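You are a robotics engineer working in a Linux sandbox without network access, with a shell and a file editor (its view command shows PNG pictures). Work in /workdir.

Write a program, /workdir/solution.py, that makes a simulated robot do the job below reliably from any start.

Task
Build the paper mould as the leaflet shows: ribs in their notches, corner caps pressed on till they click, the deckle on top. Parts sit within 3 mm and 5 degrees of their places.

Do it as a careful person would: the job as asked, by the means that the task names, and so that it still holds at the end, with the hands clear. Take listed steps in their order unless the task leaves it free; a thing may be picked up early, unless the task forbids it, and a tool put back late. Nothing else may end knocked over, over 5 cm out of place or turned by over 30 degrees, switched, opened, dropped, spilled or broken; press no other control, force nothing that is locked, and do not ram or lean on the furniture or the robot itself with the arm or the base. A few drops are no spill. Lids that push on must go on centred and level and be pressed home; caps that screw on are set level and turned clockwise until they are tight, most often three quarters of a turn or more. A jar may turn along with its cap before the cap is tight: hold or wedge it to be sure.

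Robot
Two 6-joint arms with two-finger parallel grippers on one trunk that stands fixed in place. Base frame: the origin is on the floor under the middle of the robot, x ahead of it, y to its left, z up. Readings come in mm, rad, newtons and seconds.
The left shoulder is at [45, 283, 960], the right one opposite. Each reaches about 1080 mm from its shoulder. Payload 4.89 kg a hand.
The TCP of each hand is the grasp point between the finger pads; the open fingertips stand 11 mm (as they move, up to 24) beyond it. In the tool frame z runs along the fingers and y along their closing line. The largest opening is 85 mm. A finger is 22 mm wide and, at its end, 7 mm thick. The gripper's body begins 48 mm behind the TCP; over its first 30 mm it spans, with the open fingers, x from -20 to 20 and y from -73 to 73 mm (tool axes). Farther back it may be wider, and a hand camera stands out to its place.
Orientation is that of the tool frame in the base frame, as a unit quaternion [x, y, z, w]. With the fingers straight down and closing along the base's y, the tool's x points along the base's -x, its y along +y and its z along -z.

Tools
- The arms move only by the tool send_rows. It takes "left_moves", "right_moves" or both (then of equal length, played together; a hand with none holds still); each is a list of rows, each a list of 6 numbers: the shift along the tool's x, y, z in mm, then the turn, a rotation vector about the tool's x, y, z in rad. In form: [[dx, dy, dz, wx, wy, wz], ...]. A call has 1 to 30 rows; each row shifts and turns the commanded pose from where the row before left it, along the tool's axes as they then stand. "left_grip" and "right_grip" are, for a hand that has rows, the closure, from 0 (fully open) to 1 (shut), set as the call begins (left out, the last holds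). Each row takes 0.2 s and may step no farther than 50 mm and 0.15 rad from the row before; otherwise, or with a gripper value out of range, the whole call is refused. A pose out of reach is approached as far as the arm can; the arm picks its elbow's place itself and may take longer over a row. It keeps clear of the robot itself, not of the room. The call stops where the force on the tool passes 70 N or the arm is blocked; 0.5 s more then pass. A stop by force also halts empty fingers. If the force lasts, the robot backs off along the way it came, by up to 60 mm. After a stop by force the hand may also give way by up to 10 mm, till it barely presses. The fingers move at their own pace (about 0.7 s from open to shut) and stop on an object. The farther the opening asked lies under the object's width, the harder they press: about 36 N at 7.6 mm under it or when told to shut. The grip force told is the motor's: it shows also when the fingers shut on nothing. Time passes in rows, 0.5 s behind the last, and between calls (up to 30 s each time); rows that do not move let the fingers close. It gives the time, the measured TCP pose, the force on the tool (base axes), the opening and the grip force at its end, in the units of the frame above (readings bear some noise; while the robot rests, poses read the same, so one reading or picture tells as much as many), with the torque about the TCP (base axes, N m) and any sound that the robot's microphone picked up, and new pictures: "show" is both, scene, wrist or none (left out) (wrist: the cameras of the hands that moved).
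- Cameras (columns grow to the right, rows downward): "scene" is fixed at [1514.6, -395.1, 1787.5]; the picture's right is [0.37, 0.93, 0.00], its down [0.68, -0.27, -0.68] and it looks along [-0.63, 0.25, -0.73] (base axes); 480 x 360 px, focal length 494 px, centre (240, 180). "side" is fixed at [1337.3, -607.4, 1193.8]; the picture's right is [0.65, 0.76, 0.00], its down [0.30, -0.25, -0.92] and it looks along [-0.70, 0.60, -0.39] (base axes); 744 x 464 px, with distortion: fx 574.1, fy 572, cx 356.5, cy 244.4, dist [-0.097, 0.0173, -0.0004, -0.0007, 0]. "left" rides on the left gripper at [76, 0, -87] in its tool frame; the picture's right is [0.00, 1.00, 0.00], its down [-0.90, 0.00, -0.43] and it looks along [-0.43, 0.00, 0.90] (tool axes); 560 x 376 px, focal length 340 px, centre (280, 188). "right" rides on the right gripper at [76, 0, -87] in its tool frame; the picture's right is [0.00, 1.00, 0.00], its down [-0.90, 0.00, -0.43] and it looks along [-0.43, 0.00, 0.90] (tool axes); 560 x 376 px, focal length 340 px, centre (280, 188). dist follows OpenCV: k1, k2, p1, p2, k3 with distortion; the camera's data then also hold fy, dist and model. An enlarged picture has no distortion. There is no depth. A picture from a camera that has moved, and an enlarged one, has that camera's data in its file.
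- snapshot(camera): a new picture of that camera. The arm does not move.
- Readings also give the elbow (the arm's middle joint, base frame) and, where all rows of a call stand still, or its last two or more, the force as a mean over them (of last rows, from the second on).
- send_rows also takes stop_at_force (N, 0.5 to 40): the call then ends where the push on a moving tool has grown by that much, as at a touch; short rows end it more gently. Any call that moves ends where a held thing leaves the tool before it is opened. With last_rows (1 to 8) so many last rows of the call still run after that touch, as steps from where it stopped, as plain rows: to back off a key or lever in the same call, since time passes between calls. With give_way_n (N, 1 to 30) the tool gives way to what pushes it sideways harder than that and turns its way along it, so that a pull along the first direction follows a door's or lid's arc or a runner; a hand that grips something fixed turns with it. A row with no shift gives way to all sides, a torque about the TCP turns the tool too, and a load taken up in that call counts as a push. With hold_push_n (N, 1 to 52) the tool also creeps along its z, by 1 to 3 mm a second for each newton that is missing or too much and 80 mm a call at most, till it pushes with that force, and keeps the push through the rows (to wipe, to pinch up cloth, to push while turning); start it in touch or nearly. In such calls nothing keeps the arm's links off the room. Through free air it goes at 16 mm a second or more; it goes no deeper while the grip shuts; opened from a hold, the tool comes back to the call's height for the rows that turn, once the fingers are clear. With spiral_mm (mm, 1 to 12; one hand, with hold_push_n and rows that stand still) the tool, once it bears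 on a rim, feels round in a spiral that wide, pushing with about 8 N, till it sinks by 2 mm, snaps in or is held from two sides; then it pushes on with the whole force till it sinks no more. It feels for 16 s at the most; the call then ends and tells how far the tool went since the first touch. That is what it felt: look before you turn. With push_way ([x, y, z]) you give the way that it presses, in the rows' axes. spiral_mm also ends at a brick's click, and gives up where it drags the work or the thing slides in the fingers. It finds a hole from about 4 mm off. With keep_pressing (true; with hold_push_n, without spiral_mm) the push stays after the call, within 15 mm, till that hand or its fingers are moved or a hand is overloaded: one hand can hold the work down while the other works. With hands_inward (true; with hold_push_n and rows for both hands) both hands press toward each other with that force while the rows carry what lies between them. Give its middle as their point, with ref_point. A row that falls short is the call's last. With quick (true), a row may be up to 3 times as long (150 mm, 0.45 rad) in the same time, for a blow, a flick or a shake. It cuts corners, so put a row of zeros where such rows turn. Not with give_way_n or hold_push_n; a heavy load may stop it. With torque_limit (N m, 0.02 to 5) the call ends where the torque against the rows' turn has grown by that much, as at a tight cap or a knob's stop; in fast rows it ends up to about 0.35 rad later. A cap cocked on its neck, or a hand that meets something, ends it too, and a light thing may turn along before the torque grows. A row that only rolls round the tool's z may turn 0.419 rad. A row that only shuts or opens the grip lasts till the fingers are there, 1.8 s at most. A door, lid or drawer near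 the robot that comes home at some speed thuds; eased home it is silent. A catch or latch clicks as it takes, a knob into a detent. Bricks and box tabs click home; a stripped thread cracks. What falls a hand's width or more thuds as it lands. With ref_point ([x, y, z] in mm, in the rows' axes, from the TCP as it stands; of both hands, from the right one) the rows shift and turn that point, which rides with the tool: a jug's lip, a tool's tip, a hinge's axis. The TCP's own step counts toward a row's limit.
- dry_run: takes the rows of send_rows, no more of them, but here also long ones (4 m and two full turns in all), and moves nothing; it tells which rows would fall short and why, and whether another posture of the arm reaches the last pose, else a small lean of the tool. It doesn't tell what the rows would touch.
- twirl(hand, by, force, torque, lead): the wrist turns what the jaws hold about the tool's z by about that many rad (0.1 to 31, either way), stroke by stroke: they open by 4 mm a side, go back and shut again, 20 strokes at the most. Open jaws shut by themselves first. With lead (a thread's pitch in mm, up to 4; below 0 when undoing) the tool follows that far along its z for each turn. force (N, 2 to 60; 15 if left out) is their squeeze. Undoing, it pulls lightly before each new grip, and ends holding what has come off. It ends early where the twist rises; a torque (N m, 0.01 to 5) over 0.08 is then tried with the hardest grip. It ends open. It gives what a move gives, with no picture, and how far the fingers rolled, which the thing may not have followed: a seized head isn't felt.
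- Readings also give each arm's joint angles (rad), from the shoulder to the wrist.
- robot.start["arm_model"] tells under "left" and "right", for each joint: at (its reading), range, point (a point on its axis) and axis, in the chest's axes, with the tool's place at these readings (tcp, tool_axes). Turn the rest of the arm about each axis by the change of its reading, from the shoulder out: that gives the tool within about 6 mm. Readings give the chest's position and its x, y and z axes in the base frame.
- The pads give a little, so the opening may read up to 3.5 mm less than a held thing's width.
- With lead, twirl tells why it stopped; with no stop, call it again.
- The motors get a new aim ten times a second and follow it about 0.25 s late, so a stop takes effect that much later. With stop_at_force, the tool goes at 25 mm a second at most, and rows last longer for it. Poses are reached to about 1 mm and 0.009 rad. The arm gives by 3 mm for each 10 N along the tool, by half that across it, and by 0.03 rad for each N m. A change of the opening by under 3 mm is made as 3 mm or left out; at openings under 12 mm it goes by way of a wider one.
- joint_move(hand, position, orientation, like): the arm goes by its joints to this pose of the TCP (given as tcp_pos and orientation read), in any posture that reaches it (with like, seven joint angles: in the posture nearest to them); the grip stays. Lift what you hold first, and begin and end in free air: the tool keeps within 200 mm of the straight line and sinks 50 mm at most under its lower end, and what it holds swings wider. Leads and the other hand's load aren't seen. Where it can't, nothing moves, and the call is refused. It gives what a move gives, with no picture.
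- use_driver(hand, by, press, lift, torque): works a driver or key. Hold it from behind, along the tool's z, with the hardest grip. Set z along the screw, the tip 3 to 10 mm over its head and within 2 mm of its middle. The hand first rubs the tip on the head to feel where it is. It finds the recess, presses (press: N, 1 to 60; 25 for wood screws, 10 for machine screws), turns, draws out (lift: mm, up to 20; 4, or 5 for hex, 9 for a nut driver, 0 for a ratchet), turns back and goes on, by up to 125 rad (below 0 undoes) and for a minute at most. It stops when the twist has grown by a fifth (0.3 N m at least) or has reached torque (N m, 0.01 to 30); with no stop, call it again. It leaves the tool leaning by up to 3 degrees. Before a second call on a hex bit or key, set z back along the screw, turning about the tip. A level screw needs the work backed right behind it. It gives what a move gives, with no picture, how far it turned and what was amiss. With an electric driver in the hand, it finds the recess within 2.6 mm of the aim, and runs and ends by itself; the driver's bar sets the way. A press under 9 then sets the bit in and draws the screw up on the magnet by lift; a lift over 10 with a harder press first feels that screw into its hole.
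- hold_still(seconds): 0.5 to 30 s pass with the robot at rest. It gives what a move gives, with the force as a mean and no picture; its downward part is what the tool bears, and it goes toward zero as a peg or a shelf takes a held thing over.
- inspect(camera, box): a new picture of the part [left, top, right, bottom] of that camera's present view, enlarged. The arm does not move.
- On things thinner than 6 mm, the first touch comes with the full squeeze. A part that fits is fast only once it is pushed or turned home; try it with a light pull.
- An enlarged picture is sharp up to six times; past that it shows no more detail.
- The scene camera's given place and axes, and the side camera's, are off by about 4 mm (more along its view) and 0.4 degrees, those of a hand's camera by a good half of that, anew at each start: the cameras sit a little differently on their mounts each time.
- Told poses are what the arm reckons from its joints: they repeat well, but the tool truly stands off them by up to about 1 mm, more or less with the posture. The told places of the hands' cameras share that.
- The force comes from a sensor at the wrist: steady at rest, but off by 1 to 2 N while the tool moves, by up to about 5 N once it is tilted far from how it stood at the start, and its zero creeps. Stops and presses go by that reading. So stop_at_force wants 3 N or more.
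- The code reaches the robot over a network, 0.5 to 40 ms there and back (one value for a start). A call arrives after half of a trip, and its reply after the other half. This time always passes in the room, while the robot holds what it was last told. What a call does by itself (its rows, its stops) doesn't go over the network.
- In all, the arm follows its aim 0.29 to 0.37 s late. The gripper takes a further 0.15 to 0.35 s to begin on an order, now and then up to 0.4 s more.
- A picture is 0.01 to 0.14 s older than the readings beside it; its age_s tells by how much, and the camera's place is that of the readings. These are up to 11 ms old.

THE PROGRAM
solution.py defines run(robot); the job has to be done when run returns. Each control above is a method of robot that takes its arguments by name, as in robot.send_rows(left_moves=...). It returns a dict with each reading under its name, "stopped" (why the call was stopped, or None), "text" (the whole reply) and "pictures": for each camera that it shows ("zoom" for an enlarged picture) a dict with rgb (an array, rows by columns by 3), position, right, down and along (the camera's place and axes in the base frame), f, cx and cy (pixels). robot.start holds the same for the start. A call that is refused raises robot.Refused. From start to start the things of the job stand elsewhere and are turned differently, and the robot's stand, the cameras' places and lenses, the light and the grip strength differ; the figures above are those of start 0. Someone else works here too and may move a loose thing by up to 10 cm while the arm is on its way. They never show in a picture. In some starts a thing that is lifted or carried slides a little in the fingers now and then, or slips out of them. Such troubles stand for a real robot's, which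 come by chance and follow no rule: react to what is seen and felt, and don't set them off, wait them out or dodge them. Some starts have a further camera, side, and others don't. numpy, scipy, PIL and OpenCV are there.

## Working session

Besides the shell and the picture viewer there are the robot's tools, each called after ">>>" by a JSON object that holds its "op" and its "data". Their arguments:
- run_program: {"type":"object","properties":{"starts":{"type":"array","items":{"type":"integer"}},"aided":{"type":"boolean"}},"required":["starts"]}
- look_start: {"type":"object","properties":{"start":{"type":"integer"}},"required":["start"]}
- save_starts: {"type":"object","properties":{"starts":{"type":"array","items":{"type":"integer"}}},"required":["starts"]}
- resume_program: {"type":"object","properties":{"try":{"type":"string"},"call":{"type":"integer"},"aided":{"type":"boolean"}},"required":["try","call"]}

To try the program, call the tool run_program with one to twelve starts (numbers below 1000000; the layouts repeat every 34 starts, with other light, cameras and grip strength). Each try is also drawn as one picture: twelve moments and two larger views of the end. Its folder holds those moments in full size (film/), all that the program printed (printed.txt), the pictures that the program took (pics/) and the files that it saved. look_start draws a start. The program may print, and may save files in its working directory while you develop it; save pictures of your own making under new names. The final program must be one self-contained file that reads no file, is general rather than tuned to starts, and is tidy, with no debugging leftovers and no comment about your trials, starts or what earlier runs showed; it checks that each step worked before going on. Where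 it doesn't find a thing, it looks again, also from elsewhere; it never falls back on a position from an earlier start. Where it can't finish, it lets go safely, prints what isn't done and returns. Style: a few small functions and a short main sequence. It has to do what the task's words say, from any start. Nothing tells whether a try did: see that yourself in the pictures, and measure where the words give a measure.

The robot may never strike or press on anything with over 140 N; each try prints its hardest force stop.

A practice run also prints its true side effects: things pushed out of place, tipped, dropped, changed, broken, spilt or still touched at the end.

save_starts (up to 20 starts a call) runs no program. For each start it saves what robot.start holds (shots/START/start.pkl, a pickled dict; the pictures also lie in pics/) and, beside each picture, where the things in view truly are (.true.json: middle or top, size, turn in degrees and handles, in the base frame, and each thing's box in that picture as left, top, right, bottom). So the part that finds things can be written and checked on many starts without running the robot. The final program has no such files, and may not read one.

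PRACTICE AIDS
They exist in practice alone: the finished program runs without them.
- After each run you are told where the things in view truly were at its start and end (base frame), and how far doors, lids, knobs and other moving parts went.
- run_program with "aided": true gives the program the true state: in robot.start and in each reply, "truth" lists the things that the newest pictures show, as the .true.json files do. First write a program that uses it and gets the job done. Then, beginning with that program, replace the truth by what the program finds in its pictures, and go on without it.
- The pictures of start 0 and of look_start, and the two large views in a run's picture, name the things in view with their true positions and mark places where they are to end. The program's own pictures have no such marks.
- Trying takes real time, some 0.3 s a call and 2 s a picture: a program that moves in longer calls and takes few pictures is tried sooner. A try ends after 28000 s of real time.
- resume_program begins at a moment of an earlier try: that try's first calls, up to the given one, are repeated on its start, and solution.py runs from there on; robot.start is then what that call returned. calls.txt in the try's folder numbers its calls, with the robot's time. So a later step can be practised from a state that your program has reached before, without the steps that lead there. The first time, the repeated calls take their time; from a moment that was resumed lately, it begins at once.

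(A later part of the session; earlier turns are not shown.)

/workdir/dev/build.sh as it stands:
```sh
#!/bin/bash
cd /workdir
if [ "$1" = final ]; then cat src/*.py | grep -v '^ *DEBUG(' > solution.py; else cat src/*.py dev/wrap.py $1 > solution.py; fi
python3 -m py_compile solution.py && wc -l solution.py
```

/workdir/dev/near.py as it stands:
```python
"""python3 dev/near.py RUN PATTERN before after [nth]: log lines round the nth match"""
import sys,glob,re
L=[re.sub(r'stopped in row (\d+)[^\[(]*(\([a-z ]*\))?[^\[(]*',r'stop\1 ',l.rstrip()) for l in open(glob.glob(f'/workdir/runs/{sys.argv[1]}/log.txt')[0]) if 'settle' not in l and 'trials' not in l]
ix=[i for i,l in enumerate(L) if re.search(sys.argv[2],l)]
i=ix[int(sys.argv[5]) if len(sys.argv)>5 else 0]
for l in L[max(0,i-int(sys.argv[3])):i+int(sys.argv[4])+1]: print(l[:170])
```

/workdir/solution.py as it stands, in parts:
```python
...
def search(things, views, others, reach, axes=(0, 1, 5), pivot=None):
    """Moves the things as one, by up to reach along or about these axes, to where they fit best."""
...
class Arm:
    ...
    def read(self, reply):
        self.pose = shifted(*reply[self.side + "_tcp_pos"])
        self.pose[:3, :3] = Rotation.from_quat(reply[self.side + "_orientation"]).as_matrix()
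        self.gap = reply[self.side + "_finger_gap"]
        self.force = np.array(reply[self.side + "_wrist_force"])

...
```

```bash
cd /workdir; for s in 182 185 184; do echo == $s; python3 dev/near.py 032_start$s TROUBLE 4 6 | cut -c1-200; done; echo == 197; python3 dev/near.py 032_start197 TROUBLE 8 14 | cut -c1-200; echo == 176;  python3 dev/near.py 032_start176 TROUBLE 45 25 | grep -v -E 'settle|held' | cut -c1-170
```

```text
== 182
#49 label (0.05 0.05) v49
#52 label (0.19 0.11) v52
#52 aside <rib [618.4  67.  739.2] 2.7> P[621.6 147.9 738.2][0.  0.  2.7] right P[-0.   0.  26.5][180.   0. 180.]
#54 refit <rib [619.1  65.9 739.1] 2.8> 0.99 v54
#57 TROUBLE the fingers met something on the way to the rib
#58 put back P[619.   65.6 777.4][ 180.    -0.1 -177.1] 18.00 v58
#70 fallen ((0.96 671.07 97.88) (0.94 671.07 97.88) (0.55 669.07 95.88) (0.44 419.07 267.88)) 1:0.97 1:0.97 1:0.97 0:0.30 0:0.30 0:0.30
#74 fallen ((0.96 669.32 97.66) (0.89 669.32 97.66) (0.46 419.32 285.66) (0.42 417.32 289.66)) 1:0.97 1:0.97 0:0.33 0:0.33 1:0.35 1:0.35
#74 lost 0.97 1 P[669.4  97.6 741.1][0.2 0.1 2.7] (v64 v66 v68 v70 v72 v74)
#74 STEP labelled side rail
#74 hand over <rib~ [669.4  97.6 741.1] 2.7> left P[-0.   0.  26.5][180.   0. 180.] P[51.   0.  26.5][180.   0. 180.] P[640.   80.  848.2][-45.    0.  -22.9] P[669.6 147.
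== 185
#62 lowered 0.52 [ 0.6 -0.5  0.6] [1.11 0.77 0.52|-0 -0 0.9]
#66 refit <deckle [829.   -1.2 739.6] -84.5> 0.94 v66
#66 aside <rib [598.5 -59.5 741.6] -8.8> P[636.1  96.  739. ][ 0.   0.  -8.8] right P[-0.   0.  26.5][180.   0. 180.]
#68 refit <rib [598.8 -60.  741.5] -8.7> 0.99 v68
#71 TROUBLE the fingers met something on the way to the rib
#72 put back P[599.3 -59.2 779.4][-179.7    0.1  171.4] 17.70 v72
#83 fallen ((0.94 654.79 -97.96) (0.89 654.79 -97.96) (0.46 652.79 -97.96) (0.43 720.79 -103.96)) 1:0.97 1:0.97 0:0.33 0:0.33 1:0.97 1:0.55
#87 fallen ((0.93 655.35 -98.54) (0.73 655.35 -98.54) (0.51 605.35 -352.54) (0.49 595.35 -348.54)) 1:0.97 1:0.97 0:0.35 0:0.35 0:0.66 1:0.60
#87 lost 0.97 1 P[655.4 -98.4 741.5][ 0.1 -0.  -9. ] (v77 v79 v81 v83 v85 v87)
#87 STEP labelled side rail
#87 hand over <rib~ [655.4 -98.4 741.5] -9.0> right P[-0.   0.  26.5][180.   0. 180.] P[-51.    0.   26.5][180.   0. 180.] P[ 640. -240.  849.][-45.   0. 180.] P[ 732.1 -
== 184
#170 placed <end rail [554.5  69.2 741.2] 89.7> True 0.64 (v168 v169 v170)
#170 STEP end rail 2
#170 fit in <end rail [653.8 214.6 739.6] -0.3> right P[-0.  0. 31.][180.   0. 180.]
#172 refit <end rail [657.2 218.2 740. ] 0.3> 0.69 v172
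#175 TROUBLE the fingers met something on the way to the end rail
#176 put back P[657.2 219.3 784.6][ 179.7    0.3 -179.8] 32.50 v176
#183 frame 0.81 [0.14 0.58 0.24|-1 2 1.5] (v181 v182 v183)
#183   single <side rail [648.7   0.7 741.6] 0.2> 0.80 (0.80 0.54 0.49)
#183   single <side rail [649.5 138.6 741.3] -180.0> 0.81 (0.81 0.50 0.53)
#183   single <end rail [554.6  69.6 741.7] 89.6> 0.98 (0.98)
#192 fallen ((0.98 727.22 230.24) (0.89 731.22 230.24) (0.79 725.22 230.24) (0.48 811.22 226.24)) 0:0.78 0:0.78 1:0.59 1:0.57 2:0.52 0:0.78
== 197
#134 frame 0.47 [0.03 0.01 0.04|0 -0 0.6] (v133 v134)
#134 align 2 [-0.42 -0.41 -0.00|0 0 -1.0] 0.85
#135 lowered 20.95 [ 0.2 -0.3  0.9] [-0.29 -0.02 20.95|4 3 1.5]
#139 held <end rail [555.8  72.6 761.9] 90.1> (0.30 0.32 0.35 0.43) [3.75 0.13 -8.94|0 -161 1.5] (v138 v139)
#139 frame 0.41 [0.47 0.13 0.03|-0 0 2.3] (v138 v139)
#139 align 0 [-3.90 -0.95 -0.00|0 0 0.2] 7.80
#142 held <end rail [556.6  70.7 778.1] 89.8> (0.44 0.46 0.47 0.67) [1.76 -0.06 7.59|-0 -182 -1.3] (v141 v142)
#142 frame 0.14 [-0.70 0.54 -0.30|-0 -1 -10.1] (v141 v142)
#142 TROUBLE the frame is no longer where it was
#143 put back P[557.   72.3 809.5][-179.8   -9.8  -90.1] 22.10 v143
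#152   single <side rail [650.1 139.1 742.4] 179.9> 0.93 (0.93 0.59 0.58)
#152   single <side rail [641.8  -9.6 742.3] 2.7> 0.03 (0.03 0.03 0.02)
#160 fallen ((0.97 559.40 -48.88) (0.85 559.40 -48.88) (0.80 559.40 -48.88) (0.72 669.40 65.12)) 0:0.90 1:0.71 1:0.71 0:0.90 2:0.66 0:0.90
#164 fallen ((0.98 560.07 -48.59) (0.77 560.07 -48.59) (0.75 560.07 -48.59) (0.71 670.07 65.41)) 0:0.92 1:0.73 1:0.72 2:0.67 0:0.92 0:0.92
#164 lost 0.92 0 P[560.  -48.5 739.6][-0.2 -0.1  3.4] (v154 v156 v158 v160 v162 v164)
#172 loose (<screen [354.5 107.6 756.7] 2.1> <deckle [946.8 107.3 740.6] -6.3> <end rail [406.1 -72.7 740.3] 82.5> <rib [752.  -57.8 740.4] -10.7> <rib [719.7 198.1 740.6
#172 STEP labelled side rail
#176 label (0.19 0.13) v176
#179 label (0.11 0.11) v179
#179 fit in <side rail [653.2  71.6 742.5] -6.8> left P[-0.  0. 31.][180.   0. 180.]
#181 refit <side rail [653.   72.  742.9] -6.8> 0.87 v181
#185 gripped <side rail [653.   72.  742.9] -6.8> 22.10 [0.01 0.19 0.25|-4 0 1.8]
#188 held <side rail [648.7   1.5 796.4] -0.2> (0.93 0.93) [-0.10 0.32 -0.01|-0 1 0.3] (v188)
== 176
#224   single <rib [548.9  18.1 750.6] 90.0> 0.94 (0.94)
#224   single <rib [583.   19.5 750.5] 90.0> 0.73 (0.73)
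#224 placed <rib [583.   19.5 750.5] 90.0> True 0.31 (v222 v223 v224)
#224 STEP rib 3
#224 fit in <rib [ 888.4 -124.8  739.6] 84.3> right P[-0.   0.  26.5][180.   0. 180.]
#226 refit <rib [ 888.5 -123.3  739.3] 84.3> 0.99 v226
#230 gripped <rib [ 888.5 -123.3  739.3] 84.3> 8.10 [0.50 -0.68 0.56|-0 -6 1.2]
#233 frame 0.92 [-0.32 0.43 0.12|1 2 1.2] (v233)
#236 frame 0.88 [0.37 0.19 0.10|-0 -1 -0.0] (v235 v236)
#236 align 0 [-1.23 0.57 -0.00|0 0 5.4] 2.98
#239 frame 0.87 [0.22 0.01 -0.28|-1 0 -0.1] (v238 v239)
#239 align 1 [0.00 -0.27 -0.00|0 0 3.2] 1.54
#244 frame 0.88 [0.03 -0.02 0.05|0 -0 -0.3] (v243 v244)
#244 align 4 [-0.31 0.23 -0.00|0 0 0.4] 0.84
#245 lowered 3.58 [0.2 0.1 1.2] [-0.09 -0.06 3.58|-3 -17 0.1]
#249 frame 0.89 [-0.07 -0.02 0.16|-1 0 0.4] (v248 v249)
#249 align 0 [-0.03 0.21 -0.00|0 0 0.9] 0.90
#250 lowered 4.92 [-0.2 -0.4  0.2] [0.23 -0.43 4.92|2 -18 -1.1]
#254 frame 0.87 [0.05 -0.07 -0.05|-0 0 0.9] (v253 v254)
#254 align 0 [-0.16 -0.21 -0.00|0 0 -1.3] 0.97
#255 lowered 6.44 [-0.9 -0.4  0.9] [-0.16 0.72 6.44|-2 16 2.5]
#259 frame 0.86 [-0.26 -0.13 0.09|0 -1 -0.1] (v258 v259)
#259 align 0 [-0.27 0.49 -0.00|0 0 1.2] 1.86
#264 frame 0.88 [0.06 0.14 -0.08|-0 0 0.0] (v263 v264)
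#264 align 3 [-0.68 0.01 -0.00|0 0 2.2] 0.97
#265 lowered 5.13 [-0.4 -0.6 -0.1] [0.59 -0.15 5.13|0 -16 0.9]
#269 frame 0.87 [-0.15 0.16 -0.10|1 -1 0.6] (v268 v269)
#269 align 0 [0.04 -0.47 -0.00|0 0 3.0] 2.18
#272 frame 0.88 [0.06 -0.05 0.10|0 0 -0.1] (v271 v272)
#272 align 1 [-0.03 -0.21 -0.00|0 0 -0.8] 0.85
#273 lowered 6.59 [-0.5 -0.3 -0.4] [0.16 -0.07 6.59|-1 3 3.0]
#277 frame 0.89 [-0.06 -0.07 0.08|-1 -0 -0.3] (v276 v277)
#277 align 0 [-0.03 -0.11 -0.00|0 0 -0.5] 0.46
#278 lowered 6.25 [ 0.4 -0.6  0.3] [0.29 -0.15 6.25|-2 -2 0.8]
#279 TROUBLE the rib does not go into its place
#280 put back P[615.8  20.9 790.9][179.8  -3.9 -89.7] 8.10 v280
#289 frame 0.80 [-0.19 0.13 -0.31|2 -7 1.7] (v287 v288 v289)
#289   single <side rail [599.8 -49.1 742.4] 0.1> 0.91 (0.91 0.60 0.65)
#289   single <side rail [599.2  89.1 742.4] 179.8> 0.86 (0.86 0.74 0.70)
#289   single <end rail [505.4  20.4 741.9] -90.0> 0.78 (0.78)
#289   single <end rail [693.9  20.1 742.8] -89.8> 0.98 (0.98)
#289   single <rib [548.5  18.7 750.1] 90.4> 0.91 (0.91)
#289   single <rib [582.6  20.2 750.3] 90.3> 0.67 (0.67)
#297 fallen ((0.73 886.22 -124.52) (0.51 886.22 -124.52) (0.46 1052.22 71.48) (0.44 1058.22 75.48)) 0:0.90 0:0.90 1:0.39 1:0.39 1:0.32 0:0.34
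#301 fallen ((0.74 886.99 -125.21) (0.51 1076.99 -389.21) (0.51 1072.99 -367.21) (0.47 1052.99 72.79)) 0:0.94 1:0.39 0:0.45 0:0.39 1:0.38 1:0.32
#301 lost 0.94 0 P[ 887.2 -125.2  739.8][ 0.4 -0.  84. ] (v291 v293 v295 v297 v299 v301)
#301 STEP rib 3
#301 fit in <rib [ 887.2 -125.2  739.8] 84.0> right P[-0.   0.  26.5][180.   0. 180.]
#303 refit <rib [ 887.5 -124.3  739.4] 84.0> 0.99 v303
#307 gripped <rib [ 887.5 -124.3  739.4] 84.0> 8.10 [0.11 0.32 -0.55|-7 7 1.5]
#310 frame 0.95 [-0.16 -0.17 0.25|1 5 -0.0] (v310)
#313 frame 0.92 [0.07 0.11 -0.15|-2 1 -0.9] (v312 v313)
#313 align 0 [0.66 -0.16 -0.00|0 0 -3.2] 1.17
#316 frame 0.91 [0.09 -0.08 0.15|0 0 0.0] (v315 v316)
#316 align 1 [0.78 -0.05 -0.00|0 0 0.0] 1.11
#321 frame 0.91 [-0.13 -0.04 -0.01|-0 -0 0.0] (v320 v321)
```

```bash
cd /workdir; dev/build.sh final; cat > dev/lint.py <<'EOF'
import ast,re,collections
src=open('/workdir/solution.py').read(); tree=ast.parse(src)
loads=collections.Counter()
for n in ast.walk(tree):
    if isinstance(n,ast.Name) and isinstance(n.ctx,ast.Load): loads[n.id]+=1
    if isinstance(n,ast.Attribute) and isinstance(n.ctx,ast.Load): loads[n.attr]+=1
for n in ast.walk(tree):
    if isinstance(n,(ast.FunctionDef,ast.ClassDef)) and not loads[n.name] and not n.name.startswith('__'): print('unused def',n.name)
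    if isinstance(n,ast.Attribute) and isinstance(n.ctx,ast.Store) and not loads[n.attr]: print('unused attr',n.attr,n.lineno)
for n in tree.body:
    if isinstance(n,ast.Assign):
        for t in ast.walk(n):
            if isinstance(t,ast.Name) and isinstance(t.ctx,ast.Store) and not loads[t.id]: print('unused const',t.id)
    if isinstance(n,(ast.Import,ast.ImportFrom)):
        for a in n.names:
            if not loads[a.asname or a.name]: print('unused import',a.name)
sizes=[]
for f in ast.walk(tree):
    if isinstance(f,ast.FunctionDef):
        st={t.id for t in ast.walk(f) if isinstance(t,ast.Name) and isinstance(t.ctx,ast.Store)}|{a.arg for a in f.args.args}
        ld={t.id for t in ast.walk(f) if isinstance(t,ast.Name) and isinstance(t.ctx,ast.Load)}
        u=st-ld-{'_','self'}
        if u: print('unused local',f.name,u)
        sizes.append((f.end_lineno-f.lineno+1,f.name))
print(len(sizes),sorted(sizes)[::-1][:12])
L=src.split('\n')
print(max(map(len,L)),sum(len(l)>120 for l in L),sum(len(l)>130 for l in L))
print([l for l in L if re.search(r'DEBUG|print\(|open\(|TODO|truth',l)])
print([l for l in L if '#' in l])
EOF
python3 dev/lint.py; cat src/b_gfind.py
```

```text
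1958 solution.py
unused def run
unused local measure_screen_side {'bench'}
192 [(32, 'lay_screen'), (31, 'hand_over'), (28, 'push_screen_back'), (25, 'calibrate'), (24, 'posture'), (23, 'leaflet_steps'), (22, 'measure'), (21, 'plan_hand_over'), (21, 'free_spots'), (21, 'fit_in'), (21, 'do_step'), (20, 'grips')]
132 19 3
['            print(f"{failed}: {trouble}")', '        print("Stopped:", trouble)', '        print("The arms are not parked:", trouble)', '    print("Not done: " + ", ".join(undone) if undone else "The mould is built.")']
['# ---------------------------------------------------------------- poses (4 x 4 matrices)', '# ---------------------------------------------------------------- shapes of the parts', '# ---------------------------------------------------------------- fitting shapes to pictures', '# ---------------------------------------------------------------- finding things on the table', '# The ways in which a part can come to lie: quarter turns about x, and half turns about the upright.', '# ---------------------------------------------------------------- the arms', '# ---------------------------------------------------------------- the bench and what lies on it', '# ---------------------------------------------------------------- picking up and setting down', 'SPLAY = 0.055  # how far the tool strays away from the shoulder for each newton that it presses down', '# ---------------------------------------------------------------- the screen, carried between both hands', "# ---------------------------------------------------------------- the leaflet's steps", 'CREEP = 1.2  # pressing the caps shoves the frame about this far from the robot']


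def calibrate(things, views, others=(), reaches=(12, 9, 7, 5, 3, 2, 1.5, 1, 1)):
    """Adjusts the cameras' mounts together with the poses of these level things."""
    arms = list(dict.fromkeys(view.arm for view in views))
    spread = np.concatenate([[3, 3, 3, 0.006, 0.006, 0.006]] * len(arms) + [[9, 9, 5, 0.001, 0.001, 0.1]] * len(things))
    edges = edges_in(things, views, others)
    starts = [arm.told_mount for arm in arms] + [thing.pose for thing in things]
    for reach in reaches:
        poses = [arm.mount for arm in arms] + [thing.pose for thing in things]
        lhs = np.diag(1 / spread ** 2)
        rhs = -lhs @ np.concatenate([step_between(a, b) for a, b in zip(starts, poses)])
        for e in edges:
            e.measure(reach)
            offset, weight = e.equations()
            effect = np.zeros((len(offset), len(poses), 6))
            effect[:, arms.index(e.view.arm)] = e.by_mount
            effect[:, len(arms) + things.index(e.thing)] = e.by_pose
            effect = effect.reshape(len(offset), -1)
            lhs += 0.6 * effect.T * weight @ effect
            rhs += 0.6 * effect.T * weight @ offset
        steps = np.linalg.solve(lhs, rhs).reshape(-1, 6)
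        for arm, step in zip(arms, steps):
            arm.mount = arm.mount @ stepped(step)
        for thing, step in zip(things, steps[len(arms):]):
            thing.pose = thing.pose @ stepped(step)
    return support(edges)


# ---------------------------------------------------------------- finding things on the table

def warmth(colours):
    return (colours[..., 0] - colours[..., 2]) / (colours[..., 0] + colours[..., 2] + 0.15)


def ramp(values, low, high):
    return np.clip((values - low) / (high - low), 0, 1)


def is_table(colours):
    return ramp(warmth(colours), 0.09, 0.04) * ramp(colours[..., 1], 0.4, 0.6)


def is_mat(colours):
    return ramp(colours[..., 1], 0.85, 0.7) * ramp(warmth(colours), 0.22, 0.16)


def is_paper(colours):
    return ramp(colours[..., 0], 1.1, 1.3) * ramp(warmth(colours), 0.08, 0.12) * ramp(warmth(colours), 0.28, 0.24)


def is_part(colours):
    """Wood, copper and brass, and the glints on them."""
    return np.maximum(ramp(warmth(colours), 0.14, 0.26), ramp(colours[..., 0], 1.25, 1.4) * ramp(warmth(colours), 0.06, 0.1))


def is_brass_spot(colours):
    """Cells of a plan that are yellower than what lies round them."""
    yellow = np.uint8(255 * ramp((colours[..., 1] - colours[..., 2]) / (colours[..., 1] + colours[..., 2] + 0.05), 0, 1))
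    return ramp(yellow / 255 - cv2.medianBlur(yellow, 15) / 255, 0.03, 0.1)


class Plan:
    """A level slice of the room, coloured from several views (1, 1, 1 is the table's blue)."""

    CELL = 2.0

    def __init__(self, views, centre, half):
        x, y = np.meshgrid(*[np.arange(c - h, c + h, self.CELL) for c, h in zip(centre, half)])
        self.points = np.dstack([x, y, np.full_like(x, centre[2])])
        self.layers = []
        for view in views:
            pixels = view.project(self.points)
            seen = view.inside(pixels)
            seen[seen] = ~view.behind_fingers(self.points[seen], 4.0)
            self.layers.append((view, seen, view.colours(pixels) / view.arm.table_blue))

    def blank(self, things):
        """Takes the cells that these things hide out of each view."""
        for view, seen, _ in self.layers if things else ():
            hidden = np.zeros(view.rgb.shape[:2], np.uint8)
            for thing in things:
                for b in thing.shape.solid + [[-1.5], [1.5]]:
                    corners = apply(thing.pose, list(itertools.product(*b.T)))
                    if apply(np.linalg.inv(view.camera), corners)[:, 2].min() > 30:
                        cv2.fillConvexPoly(hidden, cv2.convexHull(np.int32(np.rint(view.project(corners)))), 1)
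            column, row = np.rint(view.project(self.points[seen])).astype(int).T
            seen[seen] = hidden[row, column] == 0

    def field(self, test):
        """How well each cell passes the colour test in most of the views that show it."""
        values = np.sort([np.where(seen, test(colours), 2) for _, seen, colours in self.layers], axis=0)
        rank = ((values < 2).sum(0) * 0.3).astype(int)
        return np.float32(np.take_along_axis(values, rank[None], 0)[0] % 2)

    def unseen(self):
        return ~np.any([seen for _, seen, _ in self.layers], axis=0)

    def matches(self, pattern, radius, inner, outer, count, sweep=np.pi):
        """The best places (score, x, y, yaw) for a pattern, which tells where each field should be high."""
        size = int((radius + 10) / self.CELL)
        cells = np.dstack(np.meshgrid(*[np.arange(-size, size + 1) * self.CELL] * 2))
        turns = np.linspace(-sweep / 2, sweep / 2, max(1, int(sweep * radius / 5)), endpoint=False)
        best, turn, found = np.zeros_like(inner), np.zeros_like(inner), []
        for yaw in turns:
            under, around = (cv2.filter2D(field, -1, k / k.sum(), borderType=cv2.BORDER_CONSTANT)
                             for field, k in zip((inner, outer), np.float32(pattern(cells @ turned(z=yaw)[:2, :2]))))
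            turn[under * around ** 2 > best] = yaw
            best = np.maximum(best, under * around ** 2)
        for _ in range(count):
            at = np.unravel_index(best.argmax(), best.shape)
            found.append((best[at], *self.points[at][:2], turn[at]))
            local = (self.points - self.points[at]) @ turned(z=turn[at])[:3, :2]
            best[np.hypot(local[..., 0] / (10 + radius), local[..., 1] / 10) < 1] = 0
        return found


def outline_pattern(boxes):
    def pattern(cells):
        off = box_distance(cells, boxes[:, :, :2])
        ends = 1 + 2 * (np.abs(cells[..., 0]) > boxes[:, 1, 0].max() - 8)
        return ramp(off, 0, -2) * ends, ramp(off, 1, 3) * ramp(off, 9, 7) * ends
    return pattern


def leaflet_pattern(cells):
    """Paper along the leaflet's lower edge, with table before it and beside it."""
    x, y = np.abs(cells[..., 0]), cells[..., 1]
    return (x < 210) & (y > 0) & (y < 24), ((x < 210) & (y < 0) & (y > -8)) | ((x > 220) & (x < 270) & (y > 0) & (y < 24))


LYING_SPREAD = [3, 3, 1.0, 0.03, 0.008, 0.05]


def best_views(thing, views, count=3):
    """The views that show the thing nearest and most fully."""
    points = thing.outline
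    shown = [(view.inside(view.project(points), 6) & ~view.behind_fingers(points)).mean() for view in views]
    worth = [share ** 2 * view.f / np.linalg.norm(view.camera[:3, 3] - thing.place) for share, view in zip(shown, views)]
    return [views[i] for i in np.argsort(worth)[::-1][:count] if shown[i] > 0.3]


def recognise(kind, pose, views, others):
    """Fits a part of this kind at about this pose, either way round; gives its support and the part."""
    trials = []
    for flip in (0, np.pi) if kind == "side rail" else (0,):
        thing = Thing(kind, pose @ turned(z=flip))
        chosen = best_views(thing, views)
        search([thing], chosen, others, 3.0, (0, 1) if kind == "cap" else (0, 1, 5))
        trials.append((fit([thing], chosen, others, LYING_SPREAD, (2, 1.5, 1, 0.6)), thing))
    return max(trials, key=lambda trial: trial[0])


def find_parts(kinds, plan, views, known, table):
    """Looks in the plan for one part of each listed kind, the largest first."""
    found = []
    plan.blank(known)
    for kind in [kind for kind in SHAPES if kind in kinds]:
        seen = plan.field(is_part)
        off = np.min([thing.plan_distance(plan.points) for thing in known + found] + [seen + 99], axis=0)
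        warm, free = np.float32(seen * (off > 2)), np.float32(np.maximum(1 - seen, off < 4))
        shape, wanted = SHAPES[kind], kinds.count(kind)
        places = plan.matches(outline_pattern(shape.solid), np.linalg.norm(shape.half), warm, free,
                              wanted + (8 if kind == "cap" else 3), 0 if kind == "cap" else np.pi)
        height = table + (REST_HEIGHT if kind == "screen" else 0.7)
        trials = [(score, *recognise(kind, lying(x, y, height, yaw), views, known + found))
                  for score, x, y, yaw in places if score > 0.45]
        DEBUG('trials', kind, trials)
        trials = sorted([t for t in trials if t[0] * t[1] > 0.42], key=lambda t: -t[0] * t[1])
        new = [thing for _, _, thing in trials[:wanted]]
        plan.blank(new)
        found += new
    return found


# The ways in which a part can come to lie: quarter turns about x, and half turns about the upright.
LIES = {"side rail": list(itertools.product((0, 1, 3), (0, 1))), "end rail": [(0, 0), (1, 0), (1, 1), (2, 0)],
        "rib": [(0, 0), (1, 0)], "deckle": [(0, 0)], "cap": [(0, 0)] + [(3, k / 6) for k in range(12)]}
LEANING_SPREAD = [5, 5, 4, 0.15, 0.08, 0.05]


def resting_pose(thing, others, table):
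    """How the thing would come to rest if it were let down on to the table and the other things."""
    level = levelled(thing.pose)
    under = np.vstack([np.mgrid[x0 + 2:x1 - 1:3, y0 + 2:y1 - 1:3, z:z + 1].reshape(3, -1).T
                       for (x0, y0, z), (x1, y1, _) in thing.shape.solid])
    floor = np.maximum(np.max([other.top_at(apply(level, under)) for other in others], axis=0), table) - under[:, 2]
    slopes = np.array(list(itertools.product(np.linspace(-0.6, 0.6, 121) if thing.kind != "cap" else [0],
                                             np.linspace(-0.3, 0.3, 31) if thing.kind == "deckle" else [0])))
    heights = (floor - slopes @ under[:, :2].T).max(1) + 0.01 * np.abs(slopes).sum(1)
    pitch, roll = np.arctan(slopes[heights.argmin()])
    return shifted(z=heights.min() - level[2, 3]) @ level @ turned(x=roll, y=-pitch)


def recognise_fallen(kind, x, y, yaw, views, others, table):
    """Fits a part near this place in all the ways it can lie; gives the support and the part for each."""
    for roll, turn in LIES[kind]:
        thing = Thing(kind, lying(x, y, table, yaw + turn * np.pi), roll)
        chosen = best_views(thing, views, 4)
        for reach in (9.0 if kind != "cap" else 5.0, 3.0):
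            thing.pose = resting_pose(thing, others, table)
            search([thing], chosen, others, reach)
        if thing.place[2] < table + 3.5 or kind == "cap":
            yield fit([thing], chosen, others, LYING_SPREAD[:5] + [3 / thing.radius], (2.5, 2, 1.5, 1, 0.6)), thing
            continue
        for twist in (0,) if kind == "deckle" else (0, -0.4, 0.4):
            leaning = thing.at(thing.pose @ shifted(z=thing.height / 2) @ turned(x=twist) @ shifted(z=-thing.height / 2))
            search([leaning], chosen, others, 6.0, (1, 2, 4))
            fit([leaning], chosen, others, LEANING_SPREAD, (3, 2.5, 2))
            yield fit([leaning], chosen, others, LEANING_SPREAD, (2, 1.5, 1, 0.6)), leaning


def find_fallen(last, views, others, table):
    """The likeliest part of its kind round where this one last was, however it lies and on whatever, with its support."""
    kind, near = last.kind, last.place
    shape, small = SHAPES[kind].rolled(int(kind == "rib")), kind == "cap"
    screens = [other for other in others if other.kind == "screen" and small]
    known = [other for other in others if other.kind == kind
             or other.kind != "mat" and all(screen.plan_distance(other.place) > 0 for screen in screens)]
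    places = []
    for height in (6, 18, 32):
        plan = Plan(views, (*near[:2], table + height), (280, 280))
        plan.blank(known)
        warm = plan.field(is_brass_spot if small else is_part)
        places += plan.matches(outline_pattern(shape.solid), np.linalg.norm(shape.half),
                               warm + np.float32(0.35 * plan.unseen()), 1 - warm, 2, 0 if small else np.pi)
    places = sorted(places, reverse=True)[:4]
    if kind == "deckle":
        places += [(0.8, near[0] + x, near[1] + y, yaw_of(last.pose)) for x in (-20, 0, 20) for y in (-20, 0, 20)]
    trials = [(score ** 2 * fitting, fitting, thing) for score, *place in places if score > 0.4
              for fitting, thing in recognise_fallen(kind, *place, views, others, table)]
    DEBUG("fallen", [tuple(round(v, 2) for v in place[:3]) for place in places[:4]], " ".join(f"{t[2].roll}:{t[1]:.2f}" for t in sorted(trials, key=lambda t: -t[0])[:6]))
    return max(trials, key=lambda trial: trial[0], default=(0, 0, None))[1:]
```

```bash
cd /workdir; awk 'length>120 && !/DEBUG/{print FILENAME":"FNR": "$0}' src/*.py
```

```text
src/b_gfind.py:54:     return np.maximum(ramp(warmth(colours), 0.14, 0.26), ramp(colours[..., 0], 1.25, 1.4) * ramp(warmth(colours), 0.06, 0.1))
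src/b_gfind.py:59:     yellow = np.uint8(255 * ramp((colours[..., 1] - colours[..., 2]) / (colours[..., 1] + colours[..., 2] + 0.05), 0, 1))
src/b_gfind.py:129:     return (x < 210) & (y > 0) & (y < 24), ((x < 210) & (y < 0) & (y > -8)) | ((x > 220) & (x < 270) & (y > 0) & (y < 24))
src/b_gfind.py:139:     worth = [share ** 2 * view.f / np.linalg.norm(view.camera[:3, 3] - thing.place) for share, view in zip(shown, views)]
src/b_gfind.py:207:             leaning = thing.at(thing.pose @ shifted(z=thing.height / 2) @ turned(x=twist) @ shifted(z=-thing.height / 2))
src/b_gfind.py:214:     """The likeliest part of its kind round where this one last was, however it lies and on whatever, with its support."""
src/d_bench.py:188:         for lean, arm in itertools.product((0.7, 0.45), sorted(self.arms, key=lambda a: np.linalg.norm(a.base - rail.place))):
src/e_handle.py:6: TOLERANCE = {"side rail": (0.4, 0.5), "end rail": (0.5, 0.6), "rib": (0.7, 0.3), "cap": (0.35, 0.35), "deckle": (0.8, 1.0)}
src/e_handle.py:22:     handles = {"cap": [(turned(z=k * np.pi / 6), 0) for k in ([3] if thing.roll else range(6))], "side rail": [(np.eye(4), 68)],
src/e_handle.py:63:     able = arm.can_take(tools, 6, thing.width + 2 * FINGER_PLAY) & arm.can_take(raised(tools, LOOK_HEIGHT), 6) & (room > -1.5)
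src/e_handle.py:279:     places = sorted(itertools.product(range(400, 801, 80), range(-240, 81, 80)), key=lambda p: np.linalg.norm(p - bar.place[:2]))
src/e_handle.py:284:         able = (arm.sign * tools[:, 1, 2] < 0) & arm.can_take(tools, 20) & arm.can_take(tools @ shifted(z=-STAND_OFF), 20)
src/e_handle.py:289:             gives = [(hold, *postures(giver, meetings @ squared(hold))) for hold in cheapest_holds(bench, giver, bar, bar.pose, 30)]
src/e_handle.py:290:             takes = [(hold, *postures(taker, meetings @ change @ hold)) for hold in cheapest_holds(bench, taker, righted, spot, 50)]
src/e_handle.py:340:         clear = all((part.distance(balls[..., :3]) > balls[..., 3] + 12).all() for part in bench.parts if part is not cap)
src/e_handle.py:426:     turns = np.array([shifted(*point + fingertip_reach(0) * UP) @ turned(z=k * np.pi / 6) @ FINGERS_DOWN for k in range(12)])
src/e_handle.py:427:     ways = [(arm, pose) for arm in bench.arms for pose in turns[arm.can_take(turns, 5) & arm.can_take(raised(turns, 20), 5)]]
src/f_main.py:100:             bench.send({arm: list(changes @ arm.aim) for arm in bench.arms}, hold_push_n=SCREEN_SQUEEZE, hands_inward=True)
src/f_main.py:223:     steps += [(f"cap {i + 1}", "cap", lambda x=x, y=y: shifted(*on_rails(x, top)[int(y > 0)])) for i, (x, y) in enumerate(CORNERS)]
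```

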